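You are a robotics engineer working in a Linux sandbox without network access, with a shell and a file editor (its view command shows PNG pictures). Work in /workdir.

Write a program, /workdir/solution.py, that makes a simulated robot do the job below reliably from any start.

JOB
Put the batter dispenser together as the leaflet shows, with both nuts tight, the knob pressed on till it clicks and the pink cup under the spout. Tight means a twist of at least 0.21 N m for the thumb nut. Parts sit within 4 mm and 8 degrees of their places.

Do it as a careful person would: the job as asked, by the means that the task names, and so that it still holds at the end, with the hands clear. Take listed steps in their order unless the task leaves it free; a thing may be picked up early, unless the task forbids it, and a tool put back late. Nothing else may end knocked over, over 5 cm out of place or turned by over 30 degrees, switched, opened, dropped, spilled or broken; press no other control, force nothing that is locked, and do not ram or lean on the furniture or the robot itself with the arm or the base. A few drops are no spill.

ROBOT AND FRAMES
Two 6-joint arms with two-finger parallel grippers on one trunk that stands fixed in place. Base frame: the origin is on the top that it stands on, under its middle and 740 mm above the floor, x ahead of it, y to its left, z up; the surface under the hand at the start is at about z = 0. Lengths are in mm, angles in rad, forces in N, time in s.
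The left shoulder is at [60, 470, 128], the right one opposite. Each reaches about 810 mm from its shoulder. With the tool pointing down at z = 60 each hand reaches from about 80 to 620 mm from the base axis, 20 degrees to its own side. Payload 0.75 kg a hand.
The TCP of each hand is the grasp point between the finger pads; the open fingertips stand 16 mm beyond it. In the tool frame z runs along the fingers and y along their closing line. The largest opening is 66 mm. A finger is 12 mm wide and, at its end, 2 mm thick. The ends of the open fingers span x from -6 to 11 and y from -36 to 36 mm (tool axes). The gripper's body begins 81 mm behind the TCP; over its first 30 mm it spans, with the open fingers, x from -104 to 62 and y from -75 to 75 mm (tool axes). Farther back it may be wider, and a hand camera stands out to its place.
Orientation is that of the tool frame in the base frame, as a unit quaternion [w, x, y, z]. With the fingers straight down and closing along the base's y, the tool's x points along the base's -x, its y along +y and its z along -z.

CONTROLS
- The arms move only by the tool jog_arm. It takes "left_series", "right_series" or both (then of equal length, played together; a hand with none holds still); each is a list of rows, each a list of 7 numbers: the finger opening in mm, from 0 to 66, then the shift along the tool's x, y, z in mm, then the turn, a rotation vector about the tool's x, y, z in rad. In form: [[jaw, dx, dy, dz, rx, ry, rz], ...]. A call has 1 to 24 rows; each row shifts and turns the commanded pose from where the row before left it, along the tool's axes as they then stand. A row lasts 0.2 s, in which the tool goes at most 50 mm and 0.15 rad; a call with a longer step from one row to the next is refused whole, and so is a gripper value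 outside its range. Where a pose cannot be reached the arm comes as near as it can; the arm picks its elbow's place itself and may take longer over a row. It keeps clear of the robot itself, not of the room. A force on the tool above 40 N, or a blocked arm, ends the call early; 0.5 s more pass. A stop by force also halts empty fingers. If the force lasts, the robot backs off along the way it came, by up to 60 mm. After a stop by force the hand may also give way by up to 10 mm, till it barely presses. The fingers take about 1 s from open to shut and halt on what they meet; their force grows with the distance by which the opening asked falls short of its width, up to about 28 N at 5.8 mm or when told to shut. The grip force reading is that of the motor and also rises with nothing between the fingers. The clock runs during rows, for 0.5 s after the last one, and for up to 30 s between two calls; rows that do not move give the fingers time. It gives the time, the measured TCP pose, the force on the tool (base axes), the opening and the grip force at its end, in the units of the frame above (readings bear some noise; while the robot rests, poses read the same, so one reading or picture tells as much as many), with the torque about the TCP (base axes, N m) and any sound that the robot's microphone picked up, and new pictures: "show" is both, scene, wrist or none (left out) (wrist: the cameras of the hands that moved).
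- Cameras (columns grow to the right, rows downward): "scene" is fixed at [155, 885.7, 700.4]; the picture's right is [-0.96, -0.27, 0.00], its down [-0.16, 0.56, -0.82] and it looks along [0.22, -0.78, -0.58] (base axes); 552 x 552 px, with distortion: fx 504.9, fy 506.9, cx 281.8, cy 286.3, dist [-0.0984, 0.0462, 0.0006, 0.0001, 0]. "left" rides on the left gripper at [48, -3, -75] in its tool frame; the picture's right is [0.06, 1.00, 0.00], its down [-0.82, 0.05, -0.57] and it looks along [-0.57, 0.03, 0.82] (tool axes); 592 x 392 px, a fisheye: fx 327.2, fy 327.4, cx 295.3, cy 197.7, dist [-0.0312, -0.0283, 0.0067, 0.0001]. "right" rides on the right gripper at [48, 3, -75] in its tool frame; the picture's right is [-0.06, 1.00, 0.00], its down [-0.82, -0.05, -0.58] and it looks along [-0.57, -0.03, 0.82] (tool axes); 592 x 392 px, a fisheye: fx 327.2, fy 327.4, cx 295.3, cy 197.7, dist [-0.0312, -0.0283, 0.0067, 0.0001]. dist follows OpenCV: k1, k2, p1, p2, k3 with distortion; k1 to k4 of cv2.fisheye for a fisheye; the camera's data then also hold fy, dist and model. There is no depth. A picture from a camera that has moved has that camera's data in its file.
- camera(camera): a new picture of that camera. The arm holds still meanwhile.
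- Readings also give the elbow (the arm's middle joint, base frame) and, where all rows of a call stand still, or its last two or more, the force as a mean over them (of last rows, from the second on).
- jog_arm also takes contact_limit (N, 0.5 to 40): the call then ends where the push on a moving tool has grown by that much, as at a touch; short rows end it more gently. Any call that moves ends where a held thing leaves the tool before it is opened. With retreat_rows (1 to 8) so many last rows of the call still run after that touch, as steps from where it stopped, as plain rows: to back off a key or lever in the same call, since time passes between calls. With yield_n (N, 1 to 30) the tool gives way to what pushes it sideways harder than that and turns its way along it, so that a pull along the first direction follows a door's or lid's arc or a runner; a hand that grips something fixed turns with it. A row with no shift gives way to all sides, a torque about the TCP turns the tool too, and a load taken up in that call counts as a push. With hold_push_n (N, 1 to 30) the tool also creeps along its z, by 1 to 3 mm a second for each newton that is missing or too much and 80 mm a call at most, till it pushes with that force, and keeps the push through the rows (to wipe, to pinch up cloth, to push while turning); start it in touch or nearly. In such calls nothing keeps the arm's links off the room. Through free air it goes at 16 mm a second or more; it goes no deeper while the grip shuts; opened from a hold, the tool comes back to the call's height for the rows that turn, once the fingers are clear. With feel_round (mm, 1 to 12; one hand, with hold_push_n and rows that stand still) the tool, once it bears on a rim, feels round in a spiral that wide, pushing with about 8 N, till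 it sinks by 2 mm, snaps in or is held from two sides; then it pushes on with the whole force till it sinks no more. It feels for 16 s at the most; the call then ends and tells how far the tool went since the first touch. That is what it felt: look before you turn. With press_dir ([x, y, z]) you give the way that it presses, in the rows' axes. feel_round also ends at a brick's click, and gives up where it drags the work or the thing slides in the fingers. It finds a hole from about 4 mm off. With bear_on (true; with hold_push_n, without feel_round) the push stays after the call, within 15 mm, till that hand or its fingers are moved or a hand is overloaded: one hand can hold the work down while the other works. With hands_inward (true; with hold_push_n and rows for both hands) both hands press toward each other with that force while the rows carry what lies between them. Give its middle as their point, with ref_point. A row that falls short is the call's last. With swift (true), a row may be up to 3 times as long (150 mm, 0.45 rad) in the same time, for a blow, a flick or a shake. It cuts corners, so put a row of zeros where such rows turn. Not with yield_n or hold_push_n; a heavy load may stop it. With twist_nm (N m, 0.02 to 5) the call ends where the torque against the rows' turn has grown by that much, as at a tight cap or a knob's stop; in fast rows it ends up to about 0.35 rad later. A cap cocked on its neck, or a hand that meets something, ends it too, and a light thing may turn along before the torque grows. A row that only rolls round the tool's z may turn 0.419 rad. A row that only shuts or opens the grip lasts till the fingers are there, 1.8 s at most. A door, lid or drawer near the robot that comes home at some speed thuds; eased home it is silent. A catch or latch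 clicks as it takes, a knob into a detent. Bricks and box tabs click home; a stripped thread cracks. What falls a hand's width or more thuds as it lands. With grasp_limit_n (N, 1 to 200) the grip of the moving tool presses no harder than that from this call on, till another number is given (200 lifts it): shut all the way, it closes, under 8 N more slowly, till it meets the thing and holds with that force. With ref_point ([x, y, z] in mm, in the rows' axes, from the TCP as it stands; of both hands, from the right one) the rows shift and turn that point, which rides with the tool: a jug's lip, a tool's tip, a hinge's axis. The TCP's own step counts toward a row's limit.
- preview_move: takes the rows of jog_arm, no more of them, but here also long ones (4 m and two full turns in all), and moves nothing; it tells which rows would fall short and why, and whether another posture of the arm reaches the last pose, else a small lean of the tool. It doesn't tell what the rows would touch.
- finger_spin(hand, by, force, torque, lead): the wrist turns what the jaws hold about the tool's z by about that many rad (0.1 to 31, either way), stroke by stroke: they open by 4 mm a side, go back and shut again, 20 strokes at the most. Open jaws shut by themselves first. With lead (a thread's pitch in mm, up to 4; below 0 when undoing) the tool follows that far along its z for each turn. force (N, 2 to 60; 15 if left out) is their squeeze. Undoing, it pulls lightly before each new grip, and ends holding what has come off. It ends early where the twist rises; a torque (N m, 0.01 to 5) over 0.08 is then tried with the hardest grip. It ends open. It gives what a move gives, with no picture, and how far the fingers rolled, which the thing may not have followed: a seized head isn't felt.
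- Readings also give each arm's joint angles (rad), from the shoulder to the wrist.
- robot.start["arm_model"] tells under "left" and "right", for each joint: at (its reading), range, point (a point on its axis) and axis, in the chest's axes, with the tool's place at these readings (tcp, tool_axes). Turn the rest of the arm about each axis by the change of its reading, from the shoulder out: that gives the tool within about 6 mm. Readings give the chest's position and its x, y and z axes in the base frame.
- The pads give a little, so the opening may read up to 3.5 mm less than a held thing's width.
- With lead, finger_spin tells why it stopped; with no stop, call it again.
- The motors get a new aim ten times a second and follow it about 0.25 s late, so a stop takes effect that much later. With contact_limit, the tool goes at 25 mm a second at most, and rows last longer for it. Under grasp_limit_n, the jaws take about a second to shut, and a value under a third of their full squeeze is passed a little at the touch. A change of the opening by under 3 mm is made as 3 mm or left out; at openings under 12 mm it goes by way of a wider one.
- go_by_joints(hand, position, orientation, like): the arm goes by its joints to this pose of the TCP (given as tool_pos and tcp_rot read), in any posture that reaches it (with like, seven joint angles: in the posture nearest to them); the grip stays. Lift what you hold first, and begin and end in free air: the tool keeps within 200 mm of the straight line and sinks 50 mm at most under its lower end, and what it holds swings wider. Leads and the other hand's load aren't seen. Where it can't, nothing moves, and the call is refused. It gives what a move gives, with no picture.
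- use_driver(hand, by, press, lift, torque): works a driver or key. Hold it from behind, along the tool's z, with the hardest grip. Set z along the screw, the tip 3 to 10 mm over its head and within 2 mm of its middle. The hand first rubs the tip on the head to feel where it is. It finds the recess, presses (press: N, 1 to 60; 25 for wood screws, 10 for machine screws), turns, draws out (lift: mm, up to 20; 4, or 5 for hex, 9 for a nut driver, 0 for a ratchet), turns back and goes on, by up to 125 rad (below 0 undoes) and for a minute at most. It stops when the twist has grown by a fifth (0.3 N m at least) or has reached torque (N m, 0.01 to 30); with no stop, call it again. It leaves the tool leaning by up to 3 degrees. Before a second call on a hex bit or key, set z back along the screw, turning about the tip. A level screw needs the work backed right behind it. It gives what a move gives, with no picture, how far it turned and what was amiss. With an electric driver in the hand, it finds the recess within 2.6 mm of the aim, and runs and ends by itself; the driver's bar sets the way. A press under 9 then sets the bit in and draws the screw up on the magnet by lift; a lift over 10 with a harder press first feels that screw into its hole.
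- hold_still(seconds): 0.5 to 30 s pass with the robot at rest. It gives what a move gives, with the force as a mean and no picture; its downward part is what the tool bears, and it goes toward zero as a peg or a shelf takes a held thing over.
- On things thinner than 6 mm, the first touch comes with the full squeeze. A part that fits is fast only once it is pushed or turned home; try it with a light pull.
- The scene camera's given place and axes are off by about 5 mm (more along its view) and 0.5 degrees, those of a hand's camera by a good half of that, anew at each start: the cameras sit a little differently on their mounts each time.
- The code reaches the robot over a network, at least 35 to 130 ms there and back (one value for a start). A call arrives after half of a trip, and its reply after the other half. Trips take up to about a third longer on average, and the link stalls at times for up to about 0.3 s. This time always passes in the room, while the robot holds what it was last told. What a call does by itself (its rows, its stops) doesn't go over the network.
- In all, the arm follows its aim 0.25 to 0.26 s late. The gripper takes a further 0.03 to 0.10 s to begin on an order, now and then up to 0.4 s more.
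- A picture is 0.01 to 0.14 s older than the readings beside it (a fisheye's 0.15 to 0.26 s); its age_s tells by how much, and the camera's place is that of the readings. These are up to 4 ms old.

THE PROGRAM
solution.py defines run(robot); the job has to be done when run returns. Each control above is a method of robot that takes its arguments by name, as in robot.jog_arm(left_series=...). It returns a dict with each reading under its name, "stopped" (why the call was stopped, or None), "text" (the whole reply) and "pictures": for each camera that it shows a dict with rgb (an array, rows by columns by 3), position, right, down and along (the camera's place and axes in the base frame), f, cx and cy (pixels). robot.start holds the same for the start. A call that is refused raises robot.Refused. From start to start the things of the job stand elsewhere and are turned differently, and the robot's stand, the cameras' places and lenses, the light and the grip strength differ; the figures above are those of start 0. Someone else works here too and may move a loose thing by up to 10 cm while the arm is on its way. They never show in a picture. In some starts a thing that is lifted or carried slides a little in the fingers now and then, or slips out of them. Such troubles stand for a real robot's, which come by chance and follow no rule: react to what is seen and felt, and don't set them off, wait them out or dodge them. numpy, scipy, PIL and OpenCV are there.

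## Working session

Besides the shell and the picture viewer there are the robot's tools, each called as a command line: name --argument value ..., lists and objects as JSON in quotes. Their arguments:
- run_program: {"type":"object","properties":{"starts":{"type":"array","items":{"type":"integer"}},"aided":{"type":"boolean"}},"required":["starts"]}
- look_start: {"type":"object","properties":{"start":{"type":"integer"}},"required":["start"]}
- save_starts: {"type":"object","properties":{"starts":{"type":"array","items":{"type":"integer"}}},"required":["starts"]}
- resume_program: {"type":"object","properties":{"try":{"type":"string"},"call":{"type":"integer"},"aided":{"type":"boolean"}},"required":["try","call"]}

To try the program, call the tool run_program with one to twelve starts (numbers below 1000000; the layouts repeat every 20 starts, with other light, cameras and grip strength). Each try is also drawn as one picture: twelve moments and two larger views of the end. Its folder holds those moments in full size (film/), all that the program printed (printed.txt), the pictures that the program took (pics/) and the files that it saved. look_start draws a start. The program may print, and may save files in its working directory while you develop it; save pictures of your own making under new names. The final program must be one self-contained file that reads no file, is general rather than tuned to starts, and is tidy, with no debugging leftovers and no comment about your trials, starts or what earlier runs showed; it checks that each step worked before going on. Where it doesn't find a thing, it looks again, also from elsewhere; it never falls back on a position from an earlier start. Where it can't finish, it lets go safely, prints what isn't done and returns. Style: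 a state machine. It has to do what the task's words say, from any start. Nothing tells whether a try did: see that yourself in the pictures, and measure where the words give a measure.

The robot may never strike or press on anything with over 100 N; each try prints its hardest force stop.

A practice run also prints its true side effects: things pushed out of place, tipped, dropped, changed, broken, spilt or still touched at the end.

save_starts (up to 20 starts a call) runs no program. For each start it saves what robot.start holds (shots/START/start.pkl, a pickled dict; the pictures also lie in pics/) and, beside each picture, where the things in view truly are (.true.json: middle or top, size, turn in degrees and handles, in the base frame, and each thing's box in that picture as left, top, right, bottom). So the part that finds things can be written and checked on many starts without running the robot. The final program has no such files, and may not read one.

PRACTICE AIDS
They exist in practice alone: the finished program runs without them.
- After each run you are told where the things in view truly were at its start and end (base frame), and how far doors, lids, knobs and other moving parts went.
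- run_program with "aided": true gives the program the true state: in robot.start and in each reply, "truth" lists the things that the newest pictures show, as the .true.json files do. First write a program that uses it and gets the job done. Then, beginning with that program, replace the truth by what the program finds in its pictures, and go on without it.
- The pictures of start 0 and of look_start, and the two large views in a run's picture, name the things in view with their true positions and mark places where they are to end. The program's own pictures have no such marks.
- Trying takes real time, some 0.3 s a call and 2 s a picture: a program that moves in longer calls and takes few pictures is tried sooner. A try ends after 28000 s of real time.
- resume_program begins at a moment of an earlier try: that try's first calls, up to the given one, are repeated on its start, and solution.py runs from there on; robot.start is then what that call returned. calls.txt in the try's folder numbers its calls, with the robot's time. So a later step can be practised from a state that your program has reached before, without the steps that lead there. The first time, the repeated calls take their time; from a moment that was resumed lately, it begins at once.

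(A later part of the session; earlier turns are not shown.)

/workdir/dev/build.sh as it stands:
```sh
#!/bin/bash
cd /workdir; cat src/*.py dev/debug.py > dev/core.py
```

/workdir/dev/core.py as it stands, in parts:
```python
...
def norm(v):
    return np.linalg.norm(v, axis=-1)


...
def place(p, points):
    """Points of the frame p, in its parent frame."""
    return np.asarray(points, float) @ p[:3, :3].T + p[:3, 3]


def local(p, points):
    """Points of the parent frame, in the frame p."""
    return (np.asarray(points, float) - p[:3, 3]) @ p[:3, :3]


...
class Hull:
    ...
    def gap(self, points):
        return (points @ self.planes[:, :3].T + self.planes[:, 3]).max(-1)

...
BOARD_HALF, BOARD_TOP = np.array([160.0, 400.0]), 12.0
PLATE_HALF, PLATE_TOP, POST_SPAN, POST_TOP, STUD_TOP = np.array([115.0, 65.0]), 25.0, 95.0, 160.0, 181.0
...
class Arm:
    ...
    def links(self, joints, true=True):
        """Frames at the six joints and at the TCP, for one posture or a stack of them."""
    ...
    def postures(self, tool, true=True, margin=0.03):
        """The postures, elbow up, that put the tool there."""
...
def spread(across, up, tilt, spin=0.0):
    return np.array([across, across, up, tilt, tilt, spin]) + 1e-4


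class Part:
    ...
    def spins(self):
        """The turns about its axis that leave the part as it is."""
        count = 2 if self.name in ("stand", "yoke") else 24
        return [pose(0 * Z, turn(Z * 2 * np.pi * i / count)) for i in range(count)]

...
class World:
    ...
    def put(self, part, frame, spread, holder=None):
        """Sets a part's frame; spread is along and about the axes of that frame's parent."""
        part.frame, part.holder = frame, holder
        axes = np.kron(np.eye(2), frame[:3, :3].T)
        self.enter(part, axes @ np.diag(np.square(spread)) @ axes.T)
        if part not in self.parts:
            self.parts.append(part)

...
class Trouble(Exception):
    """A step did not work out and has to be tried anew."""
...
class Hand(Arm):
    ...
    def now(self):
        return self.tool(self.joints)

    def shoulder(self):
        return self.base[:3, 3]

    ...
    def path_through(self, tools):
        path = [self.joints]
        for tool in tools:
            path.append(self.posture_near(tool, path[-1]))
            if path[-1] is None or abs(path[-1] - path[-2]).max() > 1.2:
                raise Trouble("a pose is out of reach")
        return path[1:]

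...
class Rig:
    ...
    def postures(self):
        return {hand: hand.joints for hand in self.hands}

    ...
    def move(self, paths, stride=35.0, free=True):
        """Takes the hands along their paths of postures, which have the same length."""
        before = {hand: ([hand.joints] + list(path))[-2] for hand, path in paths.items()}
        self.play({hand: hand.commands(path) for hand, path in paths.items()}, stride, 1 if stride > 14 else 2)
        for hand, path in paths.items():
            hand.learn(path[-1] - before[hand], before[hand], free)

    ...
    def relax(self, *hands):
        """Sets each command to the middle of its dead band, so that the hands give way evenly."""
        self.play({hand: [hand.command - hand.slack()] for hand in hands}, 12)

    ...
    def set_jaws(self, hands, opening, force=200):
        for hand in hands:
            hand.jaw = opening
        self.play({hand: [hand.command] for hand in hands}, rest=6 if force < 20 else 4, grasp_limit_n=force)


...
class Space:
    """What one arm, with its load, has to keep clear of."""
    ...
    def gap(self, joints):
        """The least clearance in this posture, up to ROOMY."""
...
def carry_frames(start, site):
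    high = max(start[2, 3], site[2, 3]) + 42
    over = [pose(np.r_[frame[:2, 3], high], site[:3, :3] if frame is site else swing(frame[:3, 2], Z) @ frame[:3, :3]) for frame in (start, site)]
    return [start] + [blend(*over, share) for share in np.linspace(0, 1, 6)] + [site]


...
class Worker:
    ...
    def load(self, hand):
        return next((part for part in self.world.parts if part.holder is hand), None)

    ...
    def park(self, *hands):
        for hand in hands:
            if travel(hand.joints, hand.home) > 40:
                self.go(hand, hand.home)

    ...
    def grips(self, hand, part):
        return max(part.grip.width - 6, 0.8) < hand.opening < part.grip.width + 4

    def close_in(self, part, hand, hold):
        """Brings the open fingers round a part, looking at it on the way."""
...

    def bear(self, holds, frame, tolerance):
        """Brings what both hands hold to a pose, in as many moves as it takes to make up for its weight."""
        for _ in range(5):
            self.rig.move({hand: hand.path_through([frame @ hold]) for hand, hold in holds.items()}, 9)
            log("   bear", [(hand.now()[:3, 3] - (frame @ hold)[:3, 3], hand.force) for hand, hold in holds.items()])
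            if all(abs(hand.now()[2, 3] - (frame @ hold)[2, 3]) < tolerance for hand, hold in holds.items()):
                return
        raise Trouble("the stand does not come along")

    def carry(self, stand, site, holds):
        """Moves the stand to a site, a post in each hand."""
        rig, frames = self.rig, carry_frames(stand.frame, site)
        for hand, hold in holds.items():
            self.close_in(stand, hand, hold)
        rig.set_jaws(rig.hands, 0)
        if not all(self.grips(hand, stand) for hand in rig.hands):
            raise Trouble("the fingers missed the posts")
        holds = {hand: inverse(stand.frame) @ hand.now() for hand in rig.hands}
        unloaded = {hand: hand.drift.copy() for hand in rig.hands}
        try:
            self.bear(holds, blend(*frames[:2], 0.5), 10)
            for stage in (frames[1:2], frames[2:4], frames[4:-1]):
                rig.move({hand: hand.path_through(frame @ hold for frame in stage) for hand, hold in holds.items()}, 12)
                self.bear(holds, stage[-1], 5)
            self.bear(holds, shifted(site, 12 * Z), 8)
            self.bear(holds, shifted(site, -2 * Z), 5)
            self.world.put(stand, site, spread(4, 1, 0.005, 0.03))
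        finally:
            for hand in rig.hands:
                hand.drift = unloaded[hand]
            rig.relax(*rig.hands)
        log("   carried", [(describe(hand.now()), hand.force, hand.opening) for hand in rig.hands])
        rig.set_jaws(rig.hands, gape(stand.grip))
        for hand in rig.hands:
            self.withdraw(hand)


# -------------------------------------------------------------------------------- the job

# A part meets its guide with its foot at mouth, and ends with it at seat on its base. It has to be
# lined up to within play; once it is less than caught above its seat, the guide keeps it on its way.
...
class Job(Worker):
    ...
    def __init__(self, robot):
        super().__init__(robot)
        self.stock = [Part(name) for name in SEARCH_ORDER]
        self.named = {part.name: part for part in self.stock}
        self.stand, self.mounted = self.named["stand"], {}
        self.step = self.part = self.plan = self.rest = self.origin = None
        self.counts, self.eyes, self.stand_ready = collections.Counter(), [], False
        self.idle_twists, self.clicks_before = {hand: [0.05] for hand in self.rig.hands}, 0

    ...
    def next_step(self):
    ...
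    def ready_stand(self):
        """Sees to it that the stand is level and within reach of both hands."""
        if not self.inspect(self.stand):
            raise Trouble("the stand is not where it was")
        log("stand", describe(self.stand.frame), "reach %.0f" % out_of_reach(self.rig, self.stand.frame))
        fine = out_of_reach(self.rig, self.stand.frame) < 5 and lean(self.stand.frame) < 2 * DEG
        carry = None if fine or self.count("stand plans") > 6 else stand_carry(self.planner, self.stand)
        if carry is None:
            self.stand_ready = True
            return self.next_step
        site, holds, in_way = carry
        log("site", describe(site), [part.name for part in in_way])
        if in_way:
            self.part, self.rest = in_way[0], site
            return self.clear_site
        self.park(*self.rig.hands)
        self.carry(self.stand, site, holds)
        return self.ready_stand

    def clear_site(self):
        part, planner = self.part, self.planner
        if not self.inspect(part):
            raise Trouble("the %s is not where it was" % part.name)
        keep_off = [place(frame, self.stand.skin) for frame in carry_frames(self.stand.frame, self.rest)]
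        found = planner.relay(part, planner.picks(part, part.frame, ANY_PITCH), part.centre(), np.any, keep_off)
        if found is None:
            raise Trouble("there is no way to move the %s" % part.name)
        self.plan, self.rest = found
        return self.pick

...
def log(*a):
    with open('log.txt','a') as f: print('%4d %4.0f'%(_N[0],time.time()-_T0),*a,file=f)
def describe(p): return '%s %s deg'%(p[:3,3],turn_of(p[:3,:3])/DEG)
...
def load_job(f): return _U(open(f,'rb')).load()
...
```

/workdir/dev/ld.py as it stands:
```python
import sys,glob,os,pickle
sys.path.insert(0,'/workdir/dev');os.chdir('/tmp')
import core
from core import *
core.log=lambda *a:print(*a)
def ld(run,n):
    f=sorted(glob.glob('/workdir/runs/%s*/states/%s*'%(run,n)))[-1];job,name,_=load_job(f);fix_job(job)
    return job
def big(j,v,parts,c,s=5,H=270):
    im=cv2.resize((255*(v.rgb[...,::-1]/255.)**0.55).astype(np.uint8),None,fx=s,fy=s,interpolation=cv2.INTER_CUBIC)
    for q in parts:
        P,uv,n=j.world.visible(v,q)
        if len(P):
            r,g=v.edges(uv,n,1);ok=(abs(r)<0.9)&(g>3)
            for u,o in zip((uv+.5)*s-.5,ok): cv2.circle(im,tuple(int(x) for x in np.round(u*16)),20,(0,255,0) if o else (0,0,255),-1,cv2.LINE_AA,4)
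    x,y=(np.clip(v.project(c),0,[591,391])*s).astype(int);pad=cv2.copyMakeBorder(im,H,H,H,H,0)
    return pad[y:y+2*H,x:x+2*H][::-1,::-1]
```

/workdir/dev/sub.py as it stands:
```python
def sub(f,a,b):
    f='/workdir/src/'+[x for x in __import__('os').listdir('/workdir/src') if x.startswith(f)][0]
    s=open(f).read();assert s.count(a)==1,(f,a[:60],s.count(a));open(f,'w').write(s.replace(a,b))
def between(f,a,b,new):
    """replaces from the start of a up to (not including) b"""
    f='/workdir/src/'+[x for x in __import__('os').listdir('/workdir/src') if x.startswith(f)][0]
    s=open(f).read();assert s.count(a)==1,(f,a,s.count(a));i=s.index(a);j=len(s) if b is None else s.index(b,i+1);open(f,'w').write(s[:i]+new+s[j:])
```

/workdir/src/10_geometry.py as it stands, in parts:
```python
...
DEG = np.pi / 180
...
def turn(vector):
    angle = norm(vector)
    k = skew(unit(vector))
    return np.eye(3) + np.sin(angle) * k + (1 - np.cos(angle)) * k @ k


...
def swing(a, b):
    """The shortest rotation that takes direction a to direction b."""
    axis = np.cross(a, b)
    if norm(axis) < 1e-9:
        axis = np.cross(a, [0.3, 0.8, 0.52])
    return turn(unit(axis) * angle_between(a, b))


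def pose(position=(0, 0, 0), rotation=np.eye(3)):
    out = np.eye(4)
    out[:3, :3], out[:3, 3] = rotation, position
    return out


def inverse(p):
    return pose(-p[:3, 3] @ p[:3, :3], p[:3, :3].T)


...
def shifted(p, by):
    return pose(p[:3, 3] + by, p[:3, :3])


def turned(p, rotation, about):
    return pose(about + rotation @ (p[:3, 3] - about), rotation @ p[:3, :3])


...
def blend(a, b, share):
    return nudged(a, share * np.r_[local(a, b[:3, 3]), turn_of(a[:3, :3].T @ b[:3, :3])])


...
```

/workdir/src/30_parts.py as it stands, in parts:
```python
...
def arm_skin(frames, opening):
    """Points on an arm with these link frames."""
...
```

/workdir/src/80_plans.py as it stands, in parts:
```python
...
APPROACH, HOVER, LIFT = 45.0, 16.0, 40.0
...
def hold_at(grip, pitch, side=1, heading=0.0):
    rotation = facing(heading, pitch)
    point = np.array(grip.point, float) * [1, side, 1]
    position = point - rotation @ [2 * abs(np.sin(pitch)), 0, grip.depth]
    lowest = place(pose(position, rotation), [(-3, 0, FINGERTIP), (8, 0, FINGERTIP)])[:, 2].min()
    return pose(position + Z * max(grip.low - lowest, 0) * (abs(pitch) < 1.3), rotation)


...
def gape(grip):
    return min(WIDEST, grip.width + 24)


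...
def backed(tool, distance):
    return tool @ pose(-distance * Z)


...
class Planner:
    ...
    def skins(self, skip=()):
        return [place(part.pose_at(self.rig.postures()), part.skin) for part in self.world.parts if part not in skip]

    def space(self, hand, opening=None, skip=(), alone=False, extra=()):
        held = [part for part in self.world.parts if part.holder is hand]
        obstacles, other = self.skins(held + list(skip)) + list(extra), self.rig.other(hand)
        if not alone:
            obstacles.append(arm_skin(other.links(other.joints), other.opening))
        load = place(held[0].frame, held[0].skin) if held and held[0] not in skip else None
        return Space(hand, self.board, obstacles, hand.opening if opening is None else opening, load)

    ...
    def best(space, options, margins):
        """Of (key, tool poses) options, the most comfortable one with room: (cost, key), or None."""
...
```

```bash
cd /workdir; cat src/75_space.py src/40_arm.py; cat dev/debug.py
```

```text
# ------------------------------------------------------------------------- free space

ROOMY, TALLEST, CEILING = 50.0, 215.0, 680.0
FIXTURES = [tube(0, radius, height, (x, y, 0)).skin(20) for x, y, radius, height in
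            ((60, 470, 105, 25), (60, -470, 105, 25), (60, 470, 65, 120), (60, -470, 65, 120), (0, 0, 60, 90))]
FIXTURES.append(place(pose(70 * Z, turn(-0.33 * Y)), tube(0, 45, 700, 0 * Z).skin(25)))
BOX_EDGES = HAND_BODY[2].skin(20)


def ground(board, points, edge=0.0):
    """Height to keep above: the board, the bare table, or the clutter and the wall beyond it."""
    if board.frame is None:
        return np.where(abs(points[:, 1]) < 420, TALLEST, 90.0) * (points[:, 0] > 130)
    x, y, _ = local(board.frame, points).T
    on_board = (abs(x) < BOARD_HALF[0] + edge) & (abs(y) < BOARD_HALF[1] + edge)
    return np.where(x > 380, CEILING, np.where(y < -420, 90.0, BOARD_TOP * on_board))


def discomfort(joints):
    """Grows toward the joints' limits and the postures in which the arm moves badly."""
    ends = np.minimum(joints - JOINT_RANGE[:, 0], JOINT_RANGE[:, 1] - joints)
    near = np.r_[0.35 - ends, 0.75 - joints[2], joints[2] - 2.2, 0.6 - abs(joints[4])].clip(0)
    return 0.3 * abs(joints[3]) + 0.12 * abs(joints[5]) + 8 * near @ near


class Space:
    """What one arm, with its load, has to keep clear of."""

    def __init__(self, hand, board, obstacles, opening, load=None):
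        self.hand, self.board, self.fingers = hand, board, finger_hulls(round(opening))
        points = np.vstack(FIXTURES + obstacles)
        self.points = points[points[:, 2] > ground(board, points, -2) + 1.5]
        sparse = self.points[::5]
        self.sparse = sparse[norm(sparse[:, :2] - hand.shoulder()[:2]) > 110]
        self.corners = np.vstack([hull.corners for hull in self.fingers + HAND_BODY])
        self.spare = np.where(self.corners[:, 2] < -60, 5.0, 0.0)
        self.load = None if load is None else cKDTree(load)
        if load is not None:
            self.corners = np.vstack([self.corners, load[::7]])
            self.spare = np.pad(self.spare, (0, len(load[::7])))
        self.low, self.high = self.corners.min(0) - ROOMY, self.corners.max(0) + ROOMY

    def gap(self, joints):
        """The least clearance in this posture, up to ROOMY."""
        frames = self.hand.links(joints)
        shoulder, elbow, wrist = [frame[:3, 3] for frame in frames[1:4]]
        corners, box = place(frames[6], self.corners), place(frames[6], BOX_EDGES)
        gaps = [ROOMY, (corners[:, 2] - ground(self.board, corners) - self.spare).min(), CEILING - max(corners[:, 2].max(), elbow[2]),
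                4 * (norm((wrist - shoulder)[:2]) - 138), 5 * (segment_gap(box, elbow, wrist).min() - 28),
                segment_gap(corners, shoulder, elbow).min() - LINK_RADII[0],
                segment_gap(self.sparse, shoulder, elbow).min() - LINK_RADII[0],
                segment_gap(self.sparse, elbow, wrist).min() - LINK_RADII[1]]
        near = local(frames[6], self.points)
        near = near[((near > self.low) & (near < self.high)).all(1)]
        if len(near) and min(gaps) > 0:
            gaps += [hull.gap(near).min() for hull in self.fingers] + [hull.gap(near).min() - 5 for hull in HAND_BODY]
            if self.load is not None:
                gaps.append(self.load.query(near, distance_upper_bound=ROOMY)[0].min() - 2)
        return min(gaps)

    def along(self, tools, margins):
        """Postures through the tool poses that keep their margins, or None."""
        path, like = [], None
        for tool in tools:
            options = self.hand.postures(tool, margin=0.08)
            joints = min(options, key=discomfort if like is None else functools.partial(travel, like), default=None)
            if joints is None or joints[2] < 0.35 or abs(joints[4]) < 0.25 or (path and abs(joints - like).max() > 0.6):
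                return None
            path, like = path + [joints], joints
        return path if all(self.gap(joints) > margin for joints, margin in zip(path, np.broadcast_to(margins, len(path)))) else None

    def route(self, start, goal):
        return self.search(start, goal, 24, 0.08) or self.search(start, goal, 14, 0.03)

    def search(self, start, goal, margin, widening):
        """Waypoints to the goal; the margin shrinks only toward ends that lie nearer to things."""
        ends = [(joints, self.gap(joints) - 1.5) for joints in (start, goal)]

        def spare(joints):
            return self.gap(joints) - min(margin, *(gap + widening * travel(joints, end) for end, gap in ends))

        def passable(a, b):
            share, length = 0.0, travel(a, b) + 1e-6
            while share < 1:
                room = spare(a + (b - a) * share)
                if room < 0:
                    return False
                share += max(room, 9) / length
            return True

        if passable(start, goal):
            return [goal]
        dice, nodes = np.random.default_rng(0), [start, goal, self.hand.home]
        for end, rise in itertools.product((start, goal), (40, 90, 160)):
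            tool = self.hand.tool(end)
            ways = [Z, -tool[:3, 2]] + [unit(aside + Z / 2) for aside in (X, Y, -X, -Y) if rise < 100]
            ways = [self.hand.posture_near(shifted(tool, way * rise), end) for way in ways]
            nodes += [joints for joints in ways + [end - np.eye(6)[1] * rise / 400] if joints is not None]
        verdicts = {}
        for spread in (0.15, 0.3, 0.45):
            nodes += [start + (goal - start) * dice.random() + dice.normal([0, -spread, 0, 0, 0, 0], spread) for _ in range(24)]
            inside = [(joints > JOINT_RANGE[:, 0] + 0.1).all() and (joints < JOINT_RANGE[:, 1] - 0.1).all() for joints in nodes]
            usable = np.array([i < 2 or (inside[i] and spare(joints) >= 0) for i, joints in enumerate(nodes)])
            lengths = (travel(np.array(nodes)[:, None], np.array(nodes)) + 60) * np.outer(usable, usable)
            for _ in range(150):
                for edge in [edge for edge, good in verdicts.items() if not good]:
                    lengths[edge] = 0
                before, chain = shortest_path(lengths, indices=0, return_predecessors=True)[1], [1]
                while chain[0] > 0:
                    chain.insert(0, before[chain[0]])
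                if chain[0] < 0:
                    break
                for edge in zip(chain, chain[1:]):
                    if edge not in verdicts:
                        verdicts[edge] = passable(nodes[edge[0]], nodes[edge[1]])
                    if not verdicts[edge]:
                        break
                else:
                    return [nodes[i] for i in chain[1:]]
        return None


# ----------------------------------------------------------------------------- arms

UPPER_ARM, FOREARM, TOOL = np.array([59.55, 0, 300.0]), 300.0, 200.0
JOINT_RANGE = np.array([[-3.05, 3.05], [-1.81, 1.22], [0.04, 3.10], [-3.05, 3.05], [-1.83, 2.19], [-3.05, 3.05]])


class Arm:
    """Kinematics of one arm, with the corrections learnt for its joints, base and camera."""

    SPREAD = np.r_[[0.012, 0.012, 0.015, 0.03, 0.025, 0.025], [3.0] * 3, [0.008] * 3, [3.0] * 3, [0.006] * 3]
    UNREST = np.repeat([3e-4, 3e-4, 0.02, 5e-5, 0.07, 1e-4], 3)

    def __init__(self, side):
        self.side = side
        self.nominal_base = self.base = pose((60, 470 * side, 128.1))
        along, right = unit([-0.5748, 0.0351 * side, 0.8175]), unit([0.0604 * side, 0.9982, 0])
        down = unit(np.cross(along, right))
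        self.nominal_mount = self.mount = pose((47.9, -2.8 * side, -75.3), np.c_[np.cross(down, along), down, along])
        self.offsets = np.zeros(6)

    def absorb(self, step):
        self.offsets = self.offsets + step[:6]
        self.base, self.mount = nudged(self.base, step[6:12]), nudged(self.mount, step[12:])

    def links(self, joints, true=True):
        """Frames at the six joints and at the TCP, for one posture or a stack of them."""
        joints = np.asarray(joints, float) + (self.offsets if true else 0)
        frame, frames = self.base if true else self.nominal_base, []
        steps = (0 * Z, 0 * Z, UPPER_ARM, FOREARM * Z, 0 * Z, 0 * Z)
        for i, step in enumerate(steps):
            roll = i in (0, 3, 5)
            angle = joints[..., i] * (-self.side if roll else 1)
            a, b = (0, 1) if roll else (2, 0)
            link = np.tile(pose(step), angle.shape + (1, 1))
            link[..., a, a] = link[..., b, b] = np.cos(angle)
            link[..., b, a], link[..., a, b] = np.sin(angle), -np.sin(angle)
            frame = frame @ link
            frames.append(frame)
        return frames + [frame @ pose(TOOL * Z)]

    def tool(self, joints, true=True):
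        return self.links(joints, true)[6]

    def jacobian(self, joints, true=True):
        """Motion of the tool about the origin for each joint."""
        frames = self.links(joints, true)
        axes = [-self.side * frames[i][:3, 2] if i in (0, 3, 5) else frames[i][:3, 1] for i in range(6)]
        return np.array([np.r_[np.cross(frame[:3, 3], axis), axis] for frame, axis in zip(frames, axes)]).T

    def sensitivity(self, joints, camera):
        """Motion of the tool, or of its camera, for each correction."""
        lens = twists(self.tool(joints) @ self.mount) if camera else np.zeros((6, 6))
        return np.hstack([self.jacobian(joints), twists(self.base), lens])

    def postures(self, tool, true=True, margin=0.03):
        """The postures, elbow up, that put the tool there."""
        tool = inverse(self.base if true else self.nominal_base) @ tool
        wrist = tool[:3, 3] - TOOL * tool[:3, 2]
        upper, crank = norm(UPPER_ARM), np.arctan2(UPPER_ARM[0], UPPER_ARM[2])
        cosine = (wrist @ wrist - upper ** 2 - FOREARM ** 2) / (2 * upper * FOREARM)
        if abs(cosine) > 1:
            return []
        heading, bend = np.arctan2(wrist[1], wrist[0]), np.arccos(cosine)
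        stoop = np.arctan2(norm(wrist[:2]), wrist[2]) - np.arctan2(FOREARM * np.sin(bend), upper + FOREARM * cosine)
        rest = (turn(Z * heading) @ turn(Y * (stoop + bend))).T @ tool[:3, :3]
        roll, spin = np.arctan2(rest[1, 2], rest[0, 2]), np.arctan2(rest[2, 1], -rest[2, 0])
        pitch, sense, out = np.arccos(np.clip(rest[2, 2], -1, 1)), -self.side, []
        for flip in (0, 1):
            joints = np.array([sense * heading, stoop - crank, bend + crank, sense * roll + flip * np.pi,
                               pitch * (1 - 2 * flip), sense * spin + flip * np.pi])
            joints = wrap(joints - (self.offsets if true else 0))
            if (joints > JOINT_RANGE[:, 0] + margin).all() and (joints < JOINT_RANGE[:, 1] - margin).all():
                out.append(joints)
        return out

    def posture_near(self, tool, like, true=True, margin=0.03):
        return min(self.postures(tool, true, margin), key=lambda joints: abs(joints - like).sum(), default=None)

    def read_posture(self, angles, position, rotation, spread):
        """Merges the joint readings with a reading of the tool's pose, good to spread (mm, rad)."""
        tool = self.tool(angles, False)
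        slope = self.jacobian(angles, False)
        slope[:3] -= skew(tool[:3, 3]) @ slope[3:]
        weight = 1 / np.repeat(spread, 3)
        miss = np.r_[position - tool[:3, 3], turn_of(rotation @ tool[:3, :3].T)] * weight
        slope = slope * weight[:, None]
        return angles + np.linalg.solve(slope.T @ slope + np.eye(6) / 0.0005 ** 2, slope.T @ miss)


import os,pickle,time
np.set_printoptions(precision=1,suppress=True,linewidth=200)
_T0=time.time();_N=[0]
def log(*a):
    with open('log.txt','a') as f: print('%4d %4.0f'%(_N[0],time.time()-_T0),*a,file=f)
def describe(p): return '%s %s deg'%(p[:3,3],turn_of(p[:3,:3])/DEG)
_K=[0]
def debug_views(w,views,parts):
    ims=[]
    for v in views:
        p=parts[0];at=p.pose_at(v.joints);c=place(at,p.middle);s=float(np.clip(norm(v.eye-c)/327*400/(2.3*p.reach+25),0.8,3))
        im=cv2.resize((255*(v.rgb[...,::-1]/255.)**0.65).astype(np.uint8),None,fx=s,fy=s,interpolation=cv2.INTER_CUBIC)
        for q in parts:
            P,uv,n=w.world.visible(v,q)
            if len(P):
                r,g=v.edges(uv,n,1);ok=(abs(r)<0.9)&(g>3)
                for u,o in zip((uv+.5)*s-.5,ok): cv2.circle(im,tuple(int(x) for x in np.round(u*16)),14,(0,255,0) if o else (0,0,255),-1,cv2.LINE_AA,4)
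        x,y=np.clip(v.project(c),0,[592,392])*s;pad=cv2.copyMakeBorder(im,200,200,200,200,0);o=pad[int(y):int(y)+400,int(x):int(x)+400]
        o=np.ascontiguousarray(o[::-1,::-1] if v.fisheye else o);cv2.putText(o,'%d %s %s'%(_N[0],p.name,getattr(v.owner,'name','scene')),(4,16),0,0.55,(0,255,255),1);ims.append(o)
    os.makedirs('dbg',exist_ok=True)
    for o in ims[:4]: cv2.imwrite('dbg/%03d_%04d.jpg'%(_K[0],_N[0]),o);_K[0]+=1
class Spy:
    """counts calls, keeps the newest truth, logs odd texts"""
    def __init__(s,robot): s.robot=robot;s.start=robot.start;s.Refused=robot.Refused;s.truth=robot.start.get('truth')
    def __getattr__(s,name):
        if name.startswith('__'): raise AttributeError(name)
        f=getattr(s.robot,name)
        def call(**kw):
            _N[0]+=1;r=s.last=f(**kw)
            if r.get('truth'): s.truth=r['truth']
            extra=[l for l in r['text'].split('\n') if not l.startswith(('time_s','left_','right_','chest','truth')) and l.strip() and 'joints allow' not in l]
            if name!='camera' and (extra or r.get('stopped')): log('  <%s>'%name,r.get('stopped'),' | '.join(extra)[:500])
            return r
        return call
def truth_line(w,*names):
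    T=getattr(w.rig.robot,'truth',None) or []
    for t in T:
        if any(n in t['name'].split()[-1] for n in names): log('   TRUTH',t['name'],t.get('centre'),t.get('yaw'),t.get('tilt'),t.get('foot_top_z'))

_pic=Rig.picture
def _picture(s,hand):
    s.robot.last=None;v=_pic(s,hand)
    os.makedirs('views',exist_ok=True);r=s.robot.last;p=dict(r['pictures'][hand.name]);p['rgb']=cv2.imencode('.png',np.asarray(p['rgb']))[1]
    pickle.dump(dict(picture=p,hand=hand.name,joints={h.name:q for h,q in v.joints.items()},openings={h.name:q for h,q in v.openings.items()},truth=r.get('truth')),open('views/%04d.pkl'%_N[0],'wb'))
    return v
Rig.picture=_picture
def load_views(rig,folder,first=0,last=1e9):
    import glob
    out=[];H={h.name:h for h in rig.hands}
    for f in sorted(glob.glob(folder+'/views/*.pkl')):
        if first<=int(f[-8:-4])<=last:
            d=pickle.load(open(f,'rb'));d['picture']['rgb']=cv2.imdecode(d['picture']['rgb'],1)
            out.append(View(d['picture'],H[d['hand']],{H[k]:q for k,q in d['joints'].items()},{H[k]:q for k,q in d['openings'].items()}));out[-1].truth=d['truth'];out[-1].n=int(f[-8:-4])
    return out
def dev_run(robot,stop_at=None,patch=None):
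    """runs the state machine, saving the job before each state; /workdir/dev/resume.txt names a saved one"""
    spy=Spy(robot);f='/workdir/dev/resume.txt'
    if robot.start['time_s']>1:
        job,name,_N[0]=load_job(open(f).read().strip());job.rig.robot=spy;state=getattr(job,name)
        for p in job.stock+[job.board]:
            q=Part(p.name);p.grip,p.solids,p.skin=q.grip,q.solids,q.skin
        fix_job(job)
    else: job=Job(spy);state=job.survey
    os.makedirs('states',exist_ok=True)
    while state:
        job.rig.robot=None;pickle.dump((job,state.__name__,_N[0]),open('states/%04d_%s.pkl'%(_N[0],state.__name__),'wb'));job.rig.robot=spy
        log('STATE',state.__name__,job.step and job.step.label)
        if stop_at and stop_at(job,state.__name__): break
        state=job.advance(state) if hasattr(job,'advance') else state()
    return job
_move=Rig.move
TRACE=[False]
def _mv(s,paths,stride=35.0,free=True):
    b={h:(h.joints,h.command,h.slack()) for h in paths}
    _move(s,paths,stride,free)
    for h,p in paths.items():
        if TRACE[0] and travel(p[-1],b[h][0])<25:
            log('       want',(p[-1]-b[h][0])*1e3,'cmd',(h.command-b[h][1])*1e3,'got',(h.joints-b[h][0])*1e3,'slack',b[h][2]*1e3,'play',h.friction(h.joints)[1][:3]*1e3)
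Rig.move=_mv
def dev_load(robot): return dev_run(robot,lambda j,s:True)

class _U(pickle.Unpickler):
    def find_class(s,m,n):
        if n=='Step': return _OldStep
        return super().find_class(m,n)
class _OldStep(tuple):
    def __new__(c,*a): return tuple.__new__(c,a)
def load_job(f): return _U(open(f,'rb')).load()
def fix_job(job):
    new=lambda s:[t for t in STEPS if t.name==s[1] and np.sign(t.seat[0])==np.sign(s[5][0])][0]
    job.mounted={new(s):p for s,p in job.mounted.items()}
    if job.step: job.step=new(job.step)
    job.rig.clicks=getattr(job.rig,'clicks',0)
    for k,v in dict(origin=None,counts=collections.Counter(),stand_ready=True,clicks_before=0,idle_twists={h:[0.05] for h in job.rig.hands}).items():
        if not hasattr(job,k): setattr(job,k,v)
_play=Rig.play
def _pl(s,tracks,stride=35.0,rest=1,**o):
    b={h:(h.joints,h.command,h.drift.copy()) for h in tracks}
    try: _play(s,tracks,stride,rest,**o)
    finally:
        r=s.robot.last
        with open('trace.pkl','ab') as f:
            for h in tracks: pickle.dump(dict(n=_N[0],hand=h.name,q0=b[h][0],c0=b[h][1],drift=b[h][2],q=h.joints,c=h.command,stride=stride,rest=rest,f=r[h.name+'_wrist_force'],t=r[h.name+'_ft_torque'],
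                load=next((p.name for p in s.world.parts if p.holder is h),None),text=r['text'] if _N[0]%40==0 else None,keys=list(r) if _N[0]%40==0 else None),f)
Rig.play=_pl
```

```bash
cd /workdir; cat > /tmp/a.py <<'E'
exec(open('/workdir/dev/ld.py').read())
import json
def first_states():
    out={}
    for d in sorted(glob.glob('/workdir/runs/0[2-9]*_start*')):
        fs=[f for f in sorted(glob.glob(d+'/states/*next_step.pkl')) if int(f.split('/')[-1][:4])<40]
        if fs and int(d.split('/')[-1][:3])>=25: out[int(d.split('start')[-1])%20]=fs[0]
    return out
F=first_states()
for L in sorted(F):
    j,name,_=load_job(F[L]);s=j.stand.frame;b=j.board.frame
    feet=place(s,[(x,y,0) for x in(-100,100) for y in(-50,50)])
    posts=place(s,[(x,0,148) for x in(-95,95)]);posts=posts[np.argsort(-posts[:,1])]
    print(L,'board',describe(b),'stand',describe(s),'\n   feet in board',local(b,feet).round().tolist(),'reach',[round(norm((p-h.shoulder())[:2])) for p,h in zip(posts,j.rig.hands)])
E
python3 /tmp/a.py; python3 - <<'E'
import json,glob
for L in range(20):
    f=glob.glob('/workdir/shots/%d/pics/*scene*.true.json'%L)
    if not f: continue
    d=json.load(open(f[0]))
    d=d if isinstance(d,list) else d.get('things',d)
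    for t in d:
        if 'stand' in t['name']: print(L,{k:t[k] for k in t if k not in('box',)})
E
```

```text
0 board [369.3  27.3  -0.2] [ 0.   0.  -0.4] deg stand [324.9   4.7  12.2] [-0.  -0.  92.8] deg 
   feet in board [[11.0, -120.0, 12.0], [-89.0, -126.0, 12.0], [0.0, 80.0, 12.0], [-100.0, 74.0, 12.0]] reach [458, 468]
1 board [364.5 -71.3  -0. ] [-0.   0.   0.2] deg stand [516.3 -96.6   8.3] [ 0.1  3.6 -2.4] deg 
   feet in board [[50.0, -71.0, 15.0], [54.0, 29.0, 15.0], [249.0, -80.0, 2.0], [254.0, 20.0, 2.0]] reach [676, 671]
2 board [365.2  78.6   0. ] [ 0.  -0.   0.3] deg stand [287.  102.9   7.5] [-0.2 -3.8 -1.5] deg 
   feet in board [[-179.0, -22.0, 1.0], [-176.0, 78.0, 1.0], [20.0, -28.0, 14.0], [23.0, 72.0, 14.0]] reach [385, 652]
3 board [368.4  23.7  -0.2] [ 0.   0.  -0.3] deg stand [383.6  62.7  12.2] [ -0.   -0.  161.8] deg 
   feet in board [[126.0, 56.0, 12.0], [95.0, -39.0, 12.0], [-65.0, 117.0, 12.0], [-96.0, 22.0, 12.0]] reach [445, 653]
4 board [368.1  23.   -0.2] [ 0.   0.  -0.4] deg stand [461.7  36.5  12.2] [-0.  -0.  87.8] deg 
   feet in board [[140.0, -87.0, 12.0], [40.0, -84.0, 12.0], [147.0, 112.0, 12.0], [47.0, 116.0, 12.0]] reach [529, 574]
5 board [317.  -20.4  -0.2] [ 0.   0.  -0.1] deg stand [281.8 -20.1  12.2] [-0.  -0.  89.8] deg 
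   feet in board [[15.0, -100.0, 12.0], [-85.0, -100.0, 12.0], [15.0, 100.0, 12.0], [-85.0, 100.0, 12.0]] reach [457, 418]
7 board [361.8  29.3   0. ] [ 0.  -0.   0.1] deg stand [240.6  16.5   7. ] [ 0.4 -3.9 10.5] deg 
   feet in board [[-210.0, -80.0, 0.0], [-228.0, 19.0, 0.0], [-14.0, -44.0, 14.0], [-32.0, 55.0, 14.0]] reach [513, 477]
8 board [370.1  24.3   0. ] [ 0.   0.  -0.4] deg stand [494.8   5.5   8.2] [-0.3  3.4  5.8] deg 
   feet in board [[31.0, -78.0, 14.0], [20.0, 21.0, 14.0], [229.0, -57.0, 2.0], [219.0, 43.0, 2.0]] reach [705, 583]
9 board [367.3 -70.9  -0. ] [-0.  -0.   0.2] deg stand [ 272.5 -101.2    7.8] [ 0.1 -3.6  6.4] deg 
   feet in board [[-189.0, -90.0, 2.0], [-200.0, 9.0, 1.0], [10.0, -69.0, 14.0], [-1.0, 31.0, 14.0]] reach [634, 374]
10 board [372.4  30.7  -0.1] [0.  0.  0.4] deg stand [246.9  49.5  12.1] [-0.  -0.  84.7] deg 
   feet in board [[-86.0, -85.0, 12.0], [-185.0, -75.0, 12.0], [-66.0, 114.0, 12.0], [-165.0, 124.0, 12.0]] reach [380, 461]
11 board [366.1  29.7  -0.1] [ 0.  -0.   0.4] deg stand [283.2 -17.2  12.1] [-0.  -0.  78.5] deg 
   feet in board [[-55.0, -154.0, 12.0], [-153.0, -134.0, 12.0], [-14.0, 41.0, 12.0], [-112.0, 62.0, 12.0]] reach [461, 413]
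13 board [360.3 -58.1   0. ] [ 0.   0.  -0.6] deg stand [ 460.9 -127.1    8.1] [-0.1  3.3  4.3] deg 
   feet in board [[6.0, -126.0, 14.0], [-2.0, -27.0, 14.0], [205.0, -109.0, 2.0], [197.0, -10.0, 2.0]] reach [777, 463]
15 board [314.7 -26.1  -0.1] [ 0.   0.  -0.4] deg stand [221.8 -11.5  12.1] [ -0.    0.  133.5] deg 
   feet in board [[12.0, -24.0, 12.0], [-60.0, -93.0, 12.0], [-126.0, 121.0, 12.0], [-198.0, 51.0, 12.0]] reach [426, 451]
0 {'name': 'dispenser stand', 'centre': [322.0, 4.0, 103.0], 'size': [230.0, 130.0, 181.0], 'yaw': 93.0, 'tilt': 0, 'foot_top_z': [12.0, 193.0]}
1 {'name': 'dispenser stand', 'centre': [523.0, -98.0, 97.0], 'size': [230.0, 130.0, 181.0], 'yaw': -2.0, 'tilt': 4, 'foot_top_z': [-1.0, 194.0]}
2 {'name': 'dispenser stand', 'centre': [282.0, 102.0, 97.0], 'size': [230.0, 130.0, 181.0], 'yaw': 178.0, 'tilt': 4, 'foot_top_z': [-1.0, 194.0]}
3 {'name': 'dispenser stand', 'centre': [381.0, 67.0, 103.0], 'size': [230.0, 130.0, 181.0], 'yaw': -18.0, 'tilt': 0, 'foot_top_z': [12.0, 193.0]}
4 {'name': 'dispenser stand', 'centre': [458.0, 41.0, 103.0], 'size': [230.0, 130.0, 181.0], 'yaw': -92.0, 'tilt': 0, 'foot_top_z': [12.0, 193.0]}
5 {'name': 'dispenser stand', 'centre': [281.0, -22.0, 103.0], 'size': [230.0, 130.0, 181.0], 'yaw': -90.0, 'tilt': 0, 'foot_top_z': [12.0, 193.0]}
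6 {'name': 'dispenser stand', 'centre': [319.0, 50.0, 103.0], 'size': [230.0, 130.0, 181.0], 'yaw': 12.0, 'tilt': 0, 'foot_top_z': [12.0, 193.0]}
7 {'name': 'dispenser stand', 'centre': [240.0, 15.0, 97.0], 'size': [230.0, 130.0, 181.0], 'yaw': 10.0, 'tilt': 4, 'foot_top_z': [-1.0, 194.0]}
8 {'name': 'dispenser stand', 'centre': [495.0, 11.0, 97.0], 'size': [230.0, 130.0, 181.0], 'yaw': -174.0, 'tilt': 4, 'foot_top_z': [-1.0, 194.0]}
9 {'name': 'dispenser stand', 'centre': [265.0, -103.0, 97.0], 'size': [230.0, 130.0, 181.0], 'yaw': -174.0, 'tilt': 4, 'foot_top_z': [-1.0, 194.0]}
10 {'name': 'dispenser stand', 'centre': [241.0, 48.0, 103.0], 'size': [230.0, 130.0, 181.0], 'yaw': -96.0, 'tilt': 0, 'foot_top_z': [12.0, 193.0]}
11 {'name': 'dispenser stand', 'centre': [283.0, -18.0, 103.0], 'size': [230.0, 130.0, 181.0], 'yaw': -102.0, 'tilt': 0, 'foot_top_z': [12.0, 193.0]}
12 {'name': 'dispenser stand', 'centre': [510.0, -16.0, 97.0], 'size': [230.0, 130.0, 181.0], 'yaw': 2.0, 'tilt': 4, 'foot_top_z': [-1.0, 194.0]}
13 {'name': 'dispenser stand', 'centre': [463.0, -128.0, 97.0], 'size': [230.0, 130.0, 181.0], 'yaw': 4.0, 'tilt': 4, 'foot_top_z': [-1.0, 194.0]}
14 {'name': 'dispenser stand', 'centre': [281.0, -22.0, 103.0], 'size': [230.0, 130.0, 181.0], 'yaw': -90.0, 'tilt': 0, 'foot_top_z': [12.0, 193.0]}
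15 {'name': 'dispenser stand', 'centre': [223.0, -9.0, 103.0], 'size': [230.0, 130.0, 181.0], 'yaw': 134.0, 'tilt': 0, 'foot_top_z': [12.0, 193.0]}
16 {'name': 'dispenser stand', 'centre': [377.0, -48.0, 103.0], 'size': [230.0, 130.0, 181.0], 'yaw': -178.0, 'tilt': 0, 'foot_top_z': [12.0, 193.0]}
17 {'name': 'dispenser stand', 'centre': [362.0, -125.0, 103.0], 'size': [230.0, 130.0, 181.0], 'yaw': 178.0, 'tilt': 0, 'foot_top_z': [12.0, 193.0]}
18 {'name': 'dispenser stand', 'centre': [262.0, -13.0, 103.0], 'size': [230.0, 130.0, 181.0], 'yaw': -40.0, 'tilt': 0, 'foot_top_z': [12.0, 193.0]}
19 {'name': 'dispenser stand', 'centre': [530.0, -47.0, 97.0], 'size': [230.0, 130.0, 181.0], 'yaw': 170.0, 'tilt': 4, 'foot_top_z': [-1.0, 194.0]}
```

```bash
cd /workdir; cat > src/82_stand.py <<'E'
# -------------------------------------------------------------------------- the stand
# A nut is spun with the fingers straight down, and both hands have to reach the middle.
# A stand that is too far off for that, or not level, is carried by its posts. It is heavy:
# one that lies too far out for lifting is dragged nearer first.

NUT_REACH, MIDDLE_REACH, LIFT_REACH = 505.0, np.array([600.0, 575.0]), 590.0
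FEET = np.array([(x, y, 0) for x in (-100, 100) for y in (-50, 50)])
SMALL = ("cup", "nut", "knob", "spring", "lid")


def reaches(rig, frame):
    """How far the posts and the middle of a stand in this pose lie from each shoulder."""
    spots = place(frame, [POST_SPAN * X, -POST_SPAN * X, 0 * X])
    return np.array([norm((spots - hand.shoulder())[:, :2]) for hand in rig.hands])


def out_of_reach(rig, frame):
    """By how much the work on a stand in this pose lies too far from the shoulders."""
    far = reaches(rig, frame)
    return max(far[:, :2].min(0).max() - NUT_REACH, (far[:, 2] - MIDDLE_REACH).max())


def lift_reaches(rig, frame):
    """The longer reach of the two hands, for each way of sharing the posts."""
    far = reaches(rig, frame)
    return np.array([max(far[0, 0], far[1, 1]), max(far[0, 1], far[1, 0])])


def plate_gap(frame, points):
    """How far the nearest of the points lies from the stand's plate, seen from above."""
    return norm((abs(local(frame, points)[:, :2]) - PLATE_HALF).clip(0)).min()


def insets(board, frame):
    """How far each foot of the stand is from the board's edge, below zero beside the board."""
    return (BOARD_HALF - abs(local(board.frame, place(frame, FEET))[:, :2])).min(1)


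def surroundings(planner, stand):
    """For each thing on the table, the points of it that the stand could meet."""
    clouds = {part: place(part.frame, part.skin) for part in planner.world.parts if part is not stand and part.name != "leaflet"}
    return {part: (cloud[cloud[:, 2] > BOARD_TOP + 4] if part is planner.board else cloud)[::3] for part, cloud in clouds.items()}


def lifting_place(planner, stand):
    """The pose to which the stand is best dragged, with each foot on its own floor, and the small parts in its way."""
    clouds, start, options = surroundings(planner, stand), stand.frame, []
    floors, room = insets(planner.board, start), {part: min(plate_gap(start, cloud) - 1, 12) for part, cloud in clouds.items()}
    for x, y, spin in itertools.product(range(-90, 1, 10), range(-120, 121, 20), np.arange(-20, 21, 10) * DEG):
        frame = shifted(turned(start, turn(Z * spin), start[:3, 3]), np.array([x, y, 0]))
        if (insets(planner.board, frame) * np.sign(floors) > np.minimum(abs(floors) - 1, 18)).all():
            in_way = [part for part, cloud in clouds.items() if min(plate_gap(blend(start, frame, share), cloud) for share in (0.5, 1)) < room[part]]
            if all(part.name in SMALL for part in in_way):
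                excess = max(lift_reaches(planner.rig, frame).min() - LIFT_REACH, 0)
                options.append((excess / 12 + np.hypot(x, y) / 80 + 2 * abs(spin) + 3 * len(in_way), frame, in_way))
    return min(options, key=lambda option: option[0])[1:]


def stand_sites(planner, stand, start):
    """Level poses within reach for the stand, each with the small parts in its way; the best first."""
    clouds, heading, sites = surroundings(planner, stand), np.arctan2(start[1, 0], start[0, 0]), []
    for x, y, spin in itertools.product(range(180, 420, 12), range(-120, 121, 12), np.arange(-90, 90, 10) * DEG):
        site = pose((x, y, BOARD_TOP), turn(Z * (heading + spin)))
        inset, reach = insets(planner.board, site).min(), out_of_reach(planner.rig, site)
        if inset > 0 and reach < -5:
            gaps = {part: plate_gap(site, cloud) for part, cloud in clouds.items()}
            in_way = [part for part, gap in gaps.items() if gap < 12]
            if all(part.name in SMALL for part in in_way):
                room = min(gap for part, gap in gaps.items() if part not in in_way and part is not planner.board)
                cost = norm(site[:3, 3] - start[:3, 3]) / 200 + abs(spin) + 3.5 * len(in_way)
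                sites.append((cost + max(45 - room, 0) / 15 + max(reach + 30, 0) / 30 + max(18 - inset, 0) / 10, site, in_way))
    return [option[1:] for option in sorted(sites, key=lambda option: option[0])]


def flight(start, site):
    """The poses in the air between two resting poses of the stand."""
    high = max(start[2, 3], site[2, 3]) + 42
    over = [pose(np.r_[frame[:2, 3], high], swing(frame[:3, 2], Z) @ frame[:3, :3]) for frame in (start, site)]
    return [blend(*over, share) for share in np.linspace(0, 1, 6)]


def stand_carry(planner, stand):
    """The poses that take the stand to a good site, a hold on a post for each hand and the parts in the way; or None."""
    rig, grip, tried = planner.rig, stand.grip, []
    spaces = {hand: planner.space(hand, gape(grip), [stand], True) for hand in rig.hands}
    others = np.vstack(planner.skins([stand, planner.board]))
    start, dragged_over = lifting_place(planner, stand)
    lifts = lift_reaches(rig, start)
    sharings = [ends for ends, lift in zip((stand.spins(), stand.spins()[::-1]), lifts) if lift < max(lifts.min(), LIFT_REACH) + 15]
    for site, in_way in stand_sites(planner, stand, start):
        frames = [stand.frame, blend(stand.frame, start, 0.5), start] + flight(start, site) + [site]
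        swept = np.vstack([local(frame, others[::2]) for frame in frames[3:-1]])
        repeat = any(norm(site[:3, 3] - old[:3, 3]) + 100 * norm(site[:3, 0] - old[:3, 0]) < 25 for old in tried)
        if repeat or ((abs(swept[:, :2]) < PLATE_HALF + 15).all(1) & (swept[:, 2] > -4)).any():
            continue
        tried.append(site)
        plans = []
        for ends in sharings:
            choice = []
            for hand, end in zip(rig.hands, ends):
                options = [end @ hold_at(grip, pitch * DEG, 1, heading * DEG) for pitch in grip.pitches for heading in range(45, 316, 15)]
                choice.append(planner.best(spaces[hand], [(hold, [backed(frames[0] @ hold, APPROACH)] + [frame @ hold for frame in frames]
                                                           + [backed(site @ hold, APPROACH)]) for hold in options], 10))
            if all(choice) and hands_apart(planner, frames, [hold for _, hold in choice]):
                plans.append((choice[0][0] + choice[1][0], dict(zip(rig.hands, [hold for _, hold in choice]))))
        if plans:
            return frames, min(plans, key=lambda plan: plan[0])[1], dragged_over + in_way
        if len(tried) > 40:
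            break
    return None


def hands_apart(planner, frames, both):
    for frame in frames[::2] + frames[-1:]:
        left, right = [min(hand.postures(frame @ hold), key=discomfort) for hand, hold in zip(planner.rig.hands, both)]
        if Space(planner.rig.left, planner.board, [arm_skin(planner.rig.right.links(right), 40)], 40).gap(left) < 20:
            return False
    return True


E
cat dev/sub.py; git -C /workdir status 2>/dev/null | head -3; tail -5 src/80_plans.py | cat -A | tail -4
cat > /tmp/e.py <<'E'
exec(open('/workdir/dev/sub.py').read())
between('86','    def bear(self','        log("   carried"','''    def bear(self, holds, frame, tolerance):
        """Brings what both hands hold to a pose, in as many moves as it takes to make up for its weight."""
        before = np.inf
        for _ in range(5):
            self.rig.move({hand: hand.path_through([frame @ hold]) for hand, hold in holds.items()}, 9)
            log("   bear", [(hand.now()[:3, 3] - (frame @ hold)[:3, 3], hand.force) for hand, hold in holds.items()])
            miss = max(abs(hand.now()[2, 3] - (frame @ hold)[2, 3]) for hand, hold in holds.items())
            if miss < tolerance:
                return
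            if miss > max(before - 2, 15):
                break
            before = miss
        raise Trouble("the stand does not come along")

    def carry(self, stand, frames, holds):
        """Takes the stand along its poses, a post in each hand: dragged with most of its weight borne, then through the air."""
        rig, (first, halfway, start, *air, site) = self.rig, frames
        for hand, hold in holds.items():
            self.close_in(stand, hand, hold)
        rig.set_jaws(rig.hands, 0)
        if not all(self.grips(hand, stand) for hand in rig.hands):
            raise Trouble("the fingers missed the posts")
        holds = {hand: inverse(stand.frame) @ hand.now() for hand in rig.hands}
        unloaded = {hand: hand.drift.copy() for hand in rig.hands}
        try:
            if norm(start - first).max() > 0.01:
                rig.move({hand: hand.path_through([shifted(hand.now(), 18 * Z)]) for hand in rig.hands}, 9)
                log("   taken up", [(hand.now()[:3, 3] - (stand.frame @ hold)[:3, 3], hand.force) for hand, hold in holds.items()])
                rig.move({hand: hand.path_through(frame @ inverse(first) @ hand.now() for frame in (halfway, start)) for hand in rig.hands}, 9)
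                log("   dragged", [(hand.now()[:3, 3] - (start @ hold)[:3, 3], hand.force) for hand, hold in holds.items()])
            self.bear(holds, blend(start, air[0], 0.5), 10)
            for stage in (air[:1], air[1:3], air[3:]):
                rig.move({hand: hand.path_through(frame @ hold for frame in stage) for hand, hold in holds.items()}, 12)
                self.bear(holds, stage[-1], 5)
            self.bear(holds, shifted(site, 12 * Z), 8)
            self.bear(holds, shifted(site, -2 * Z), 5)
            self.world.put(stand, site, spread(4, 1, 0.005, 0.03))
        finally:
            for hand in rig.hands:
                hand.drift = unloaded[hand]
            rig.relax(*rig.hands)
''')
sub('90','''        site, holds, in_way = carry
        log("site", describe(site), [part.name for part in in_way])
        if in_way:
            self.part, self.rest = in_way[0], site
            return self.clear_site
        self.park(*self.rig.hands)
        self.carry(self.stand, site, holds)
''','''        self.passage, holds, in_way = carry
        log("site", describe(self.passage[-1]), "via", describe(self.passage[2]), lift_reaches(self.rig, self.passage[2]), [part.name for part in in_way])
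        if in_way:
            self.part = in_way[0]
            return self.clear_site
        self.park(*self.rig.hands)
        self.carry(self.stand, self.passage, holds)
''')
sub('90','for frame in carry_frames(self.stand.frame, self.rest)]','for frame in self.passage]')
sub('90','self.step = self.part = self.plan = self.rest = self.origin = None','self.step = self.part = self.plan = self.rest = self.origin = self.passage = None')
E
python3 /tmp/e.py; dev/build.sh; grep -n "def blend" -A8 src/10_geometry.py; grep -n "^def norm" -A3 src/10_geometry.py
```

```text
def sub(f,a,b):
    f='/workdir/src/'+[x for x in __import__('os').listdir('/workdir/src') if x.startswith(f)][0]
    s=open(f).read();assert s.count(a)==1,(f,a[:60],s.count(a));open(f,'w').write(s.replace(a,b))
def between(f,a,b,new):
    """replaces from the start of a up to (not including) b"""
    f='/workdir/src/'+[x for x in __import__('os').listdir('/workdir/src') if x.startswith(f)][0]
    s=open(f).read();assert s.count(a)==1,(f,a,s.count(a));i=s.index(a);j=len(s) if b is None else s.index(b,i+1);open(f,'w').write(s[:i]+new+s[j:])
                found.append((merit * self.clear_share(hand, eye, focus, parts, radius), joints))$
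        return max(found, key=lambda option: option[0], default=(0, None))$
$
$
102:def blend(a, b, share):
103-    return nudged(a, share * np.r_[local(a, b[:3, 3]), turn_of(a[:3, :3].T @ b[:3, :3])])
104-
105-
106-def facing(yaw, pitch=0.0):
107-    """Tool axes: fingers down, then raised by pitch toward the heading yaw."""
108-    return turn(Z * yaw) @ turn(-Y * pitch) @ np.diag([-1.0, 1.0, -1.0])
109-
110-
22:def norm(v):
23-    return np.linalg.norm(v, axis=-1)
24-
25-
```

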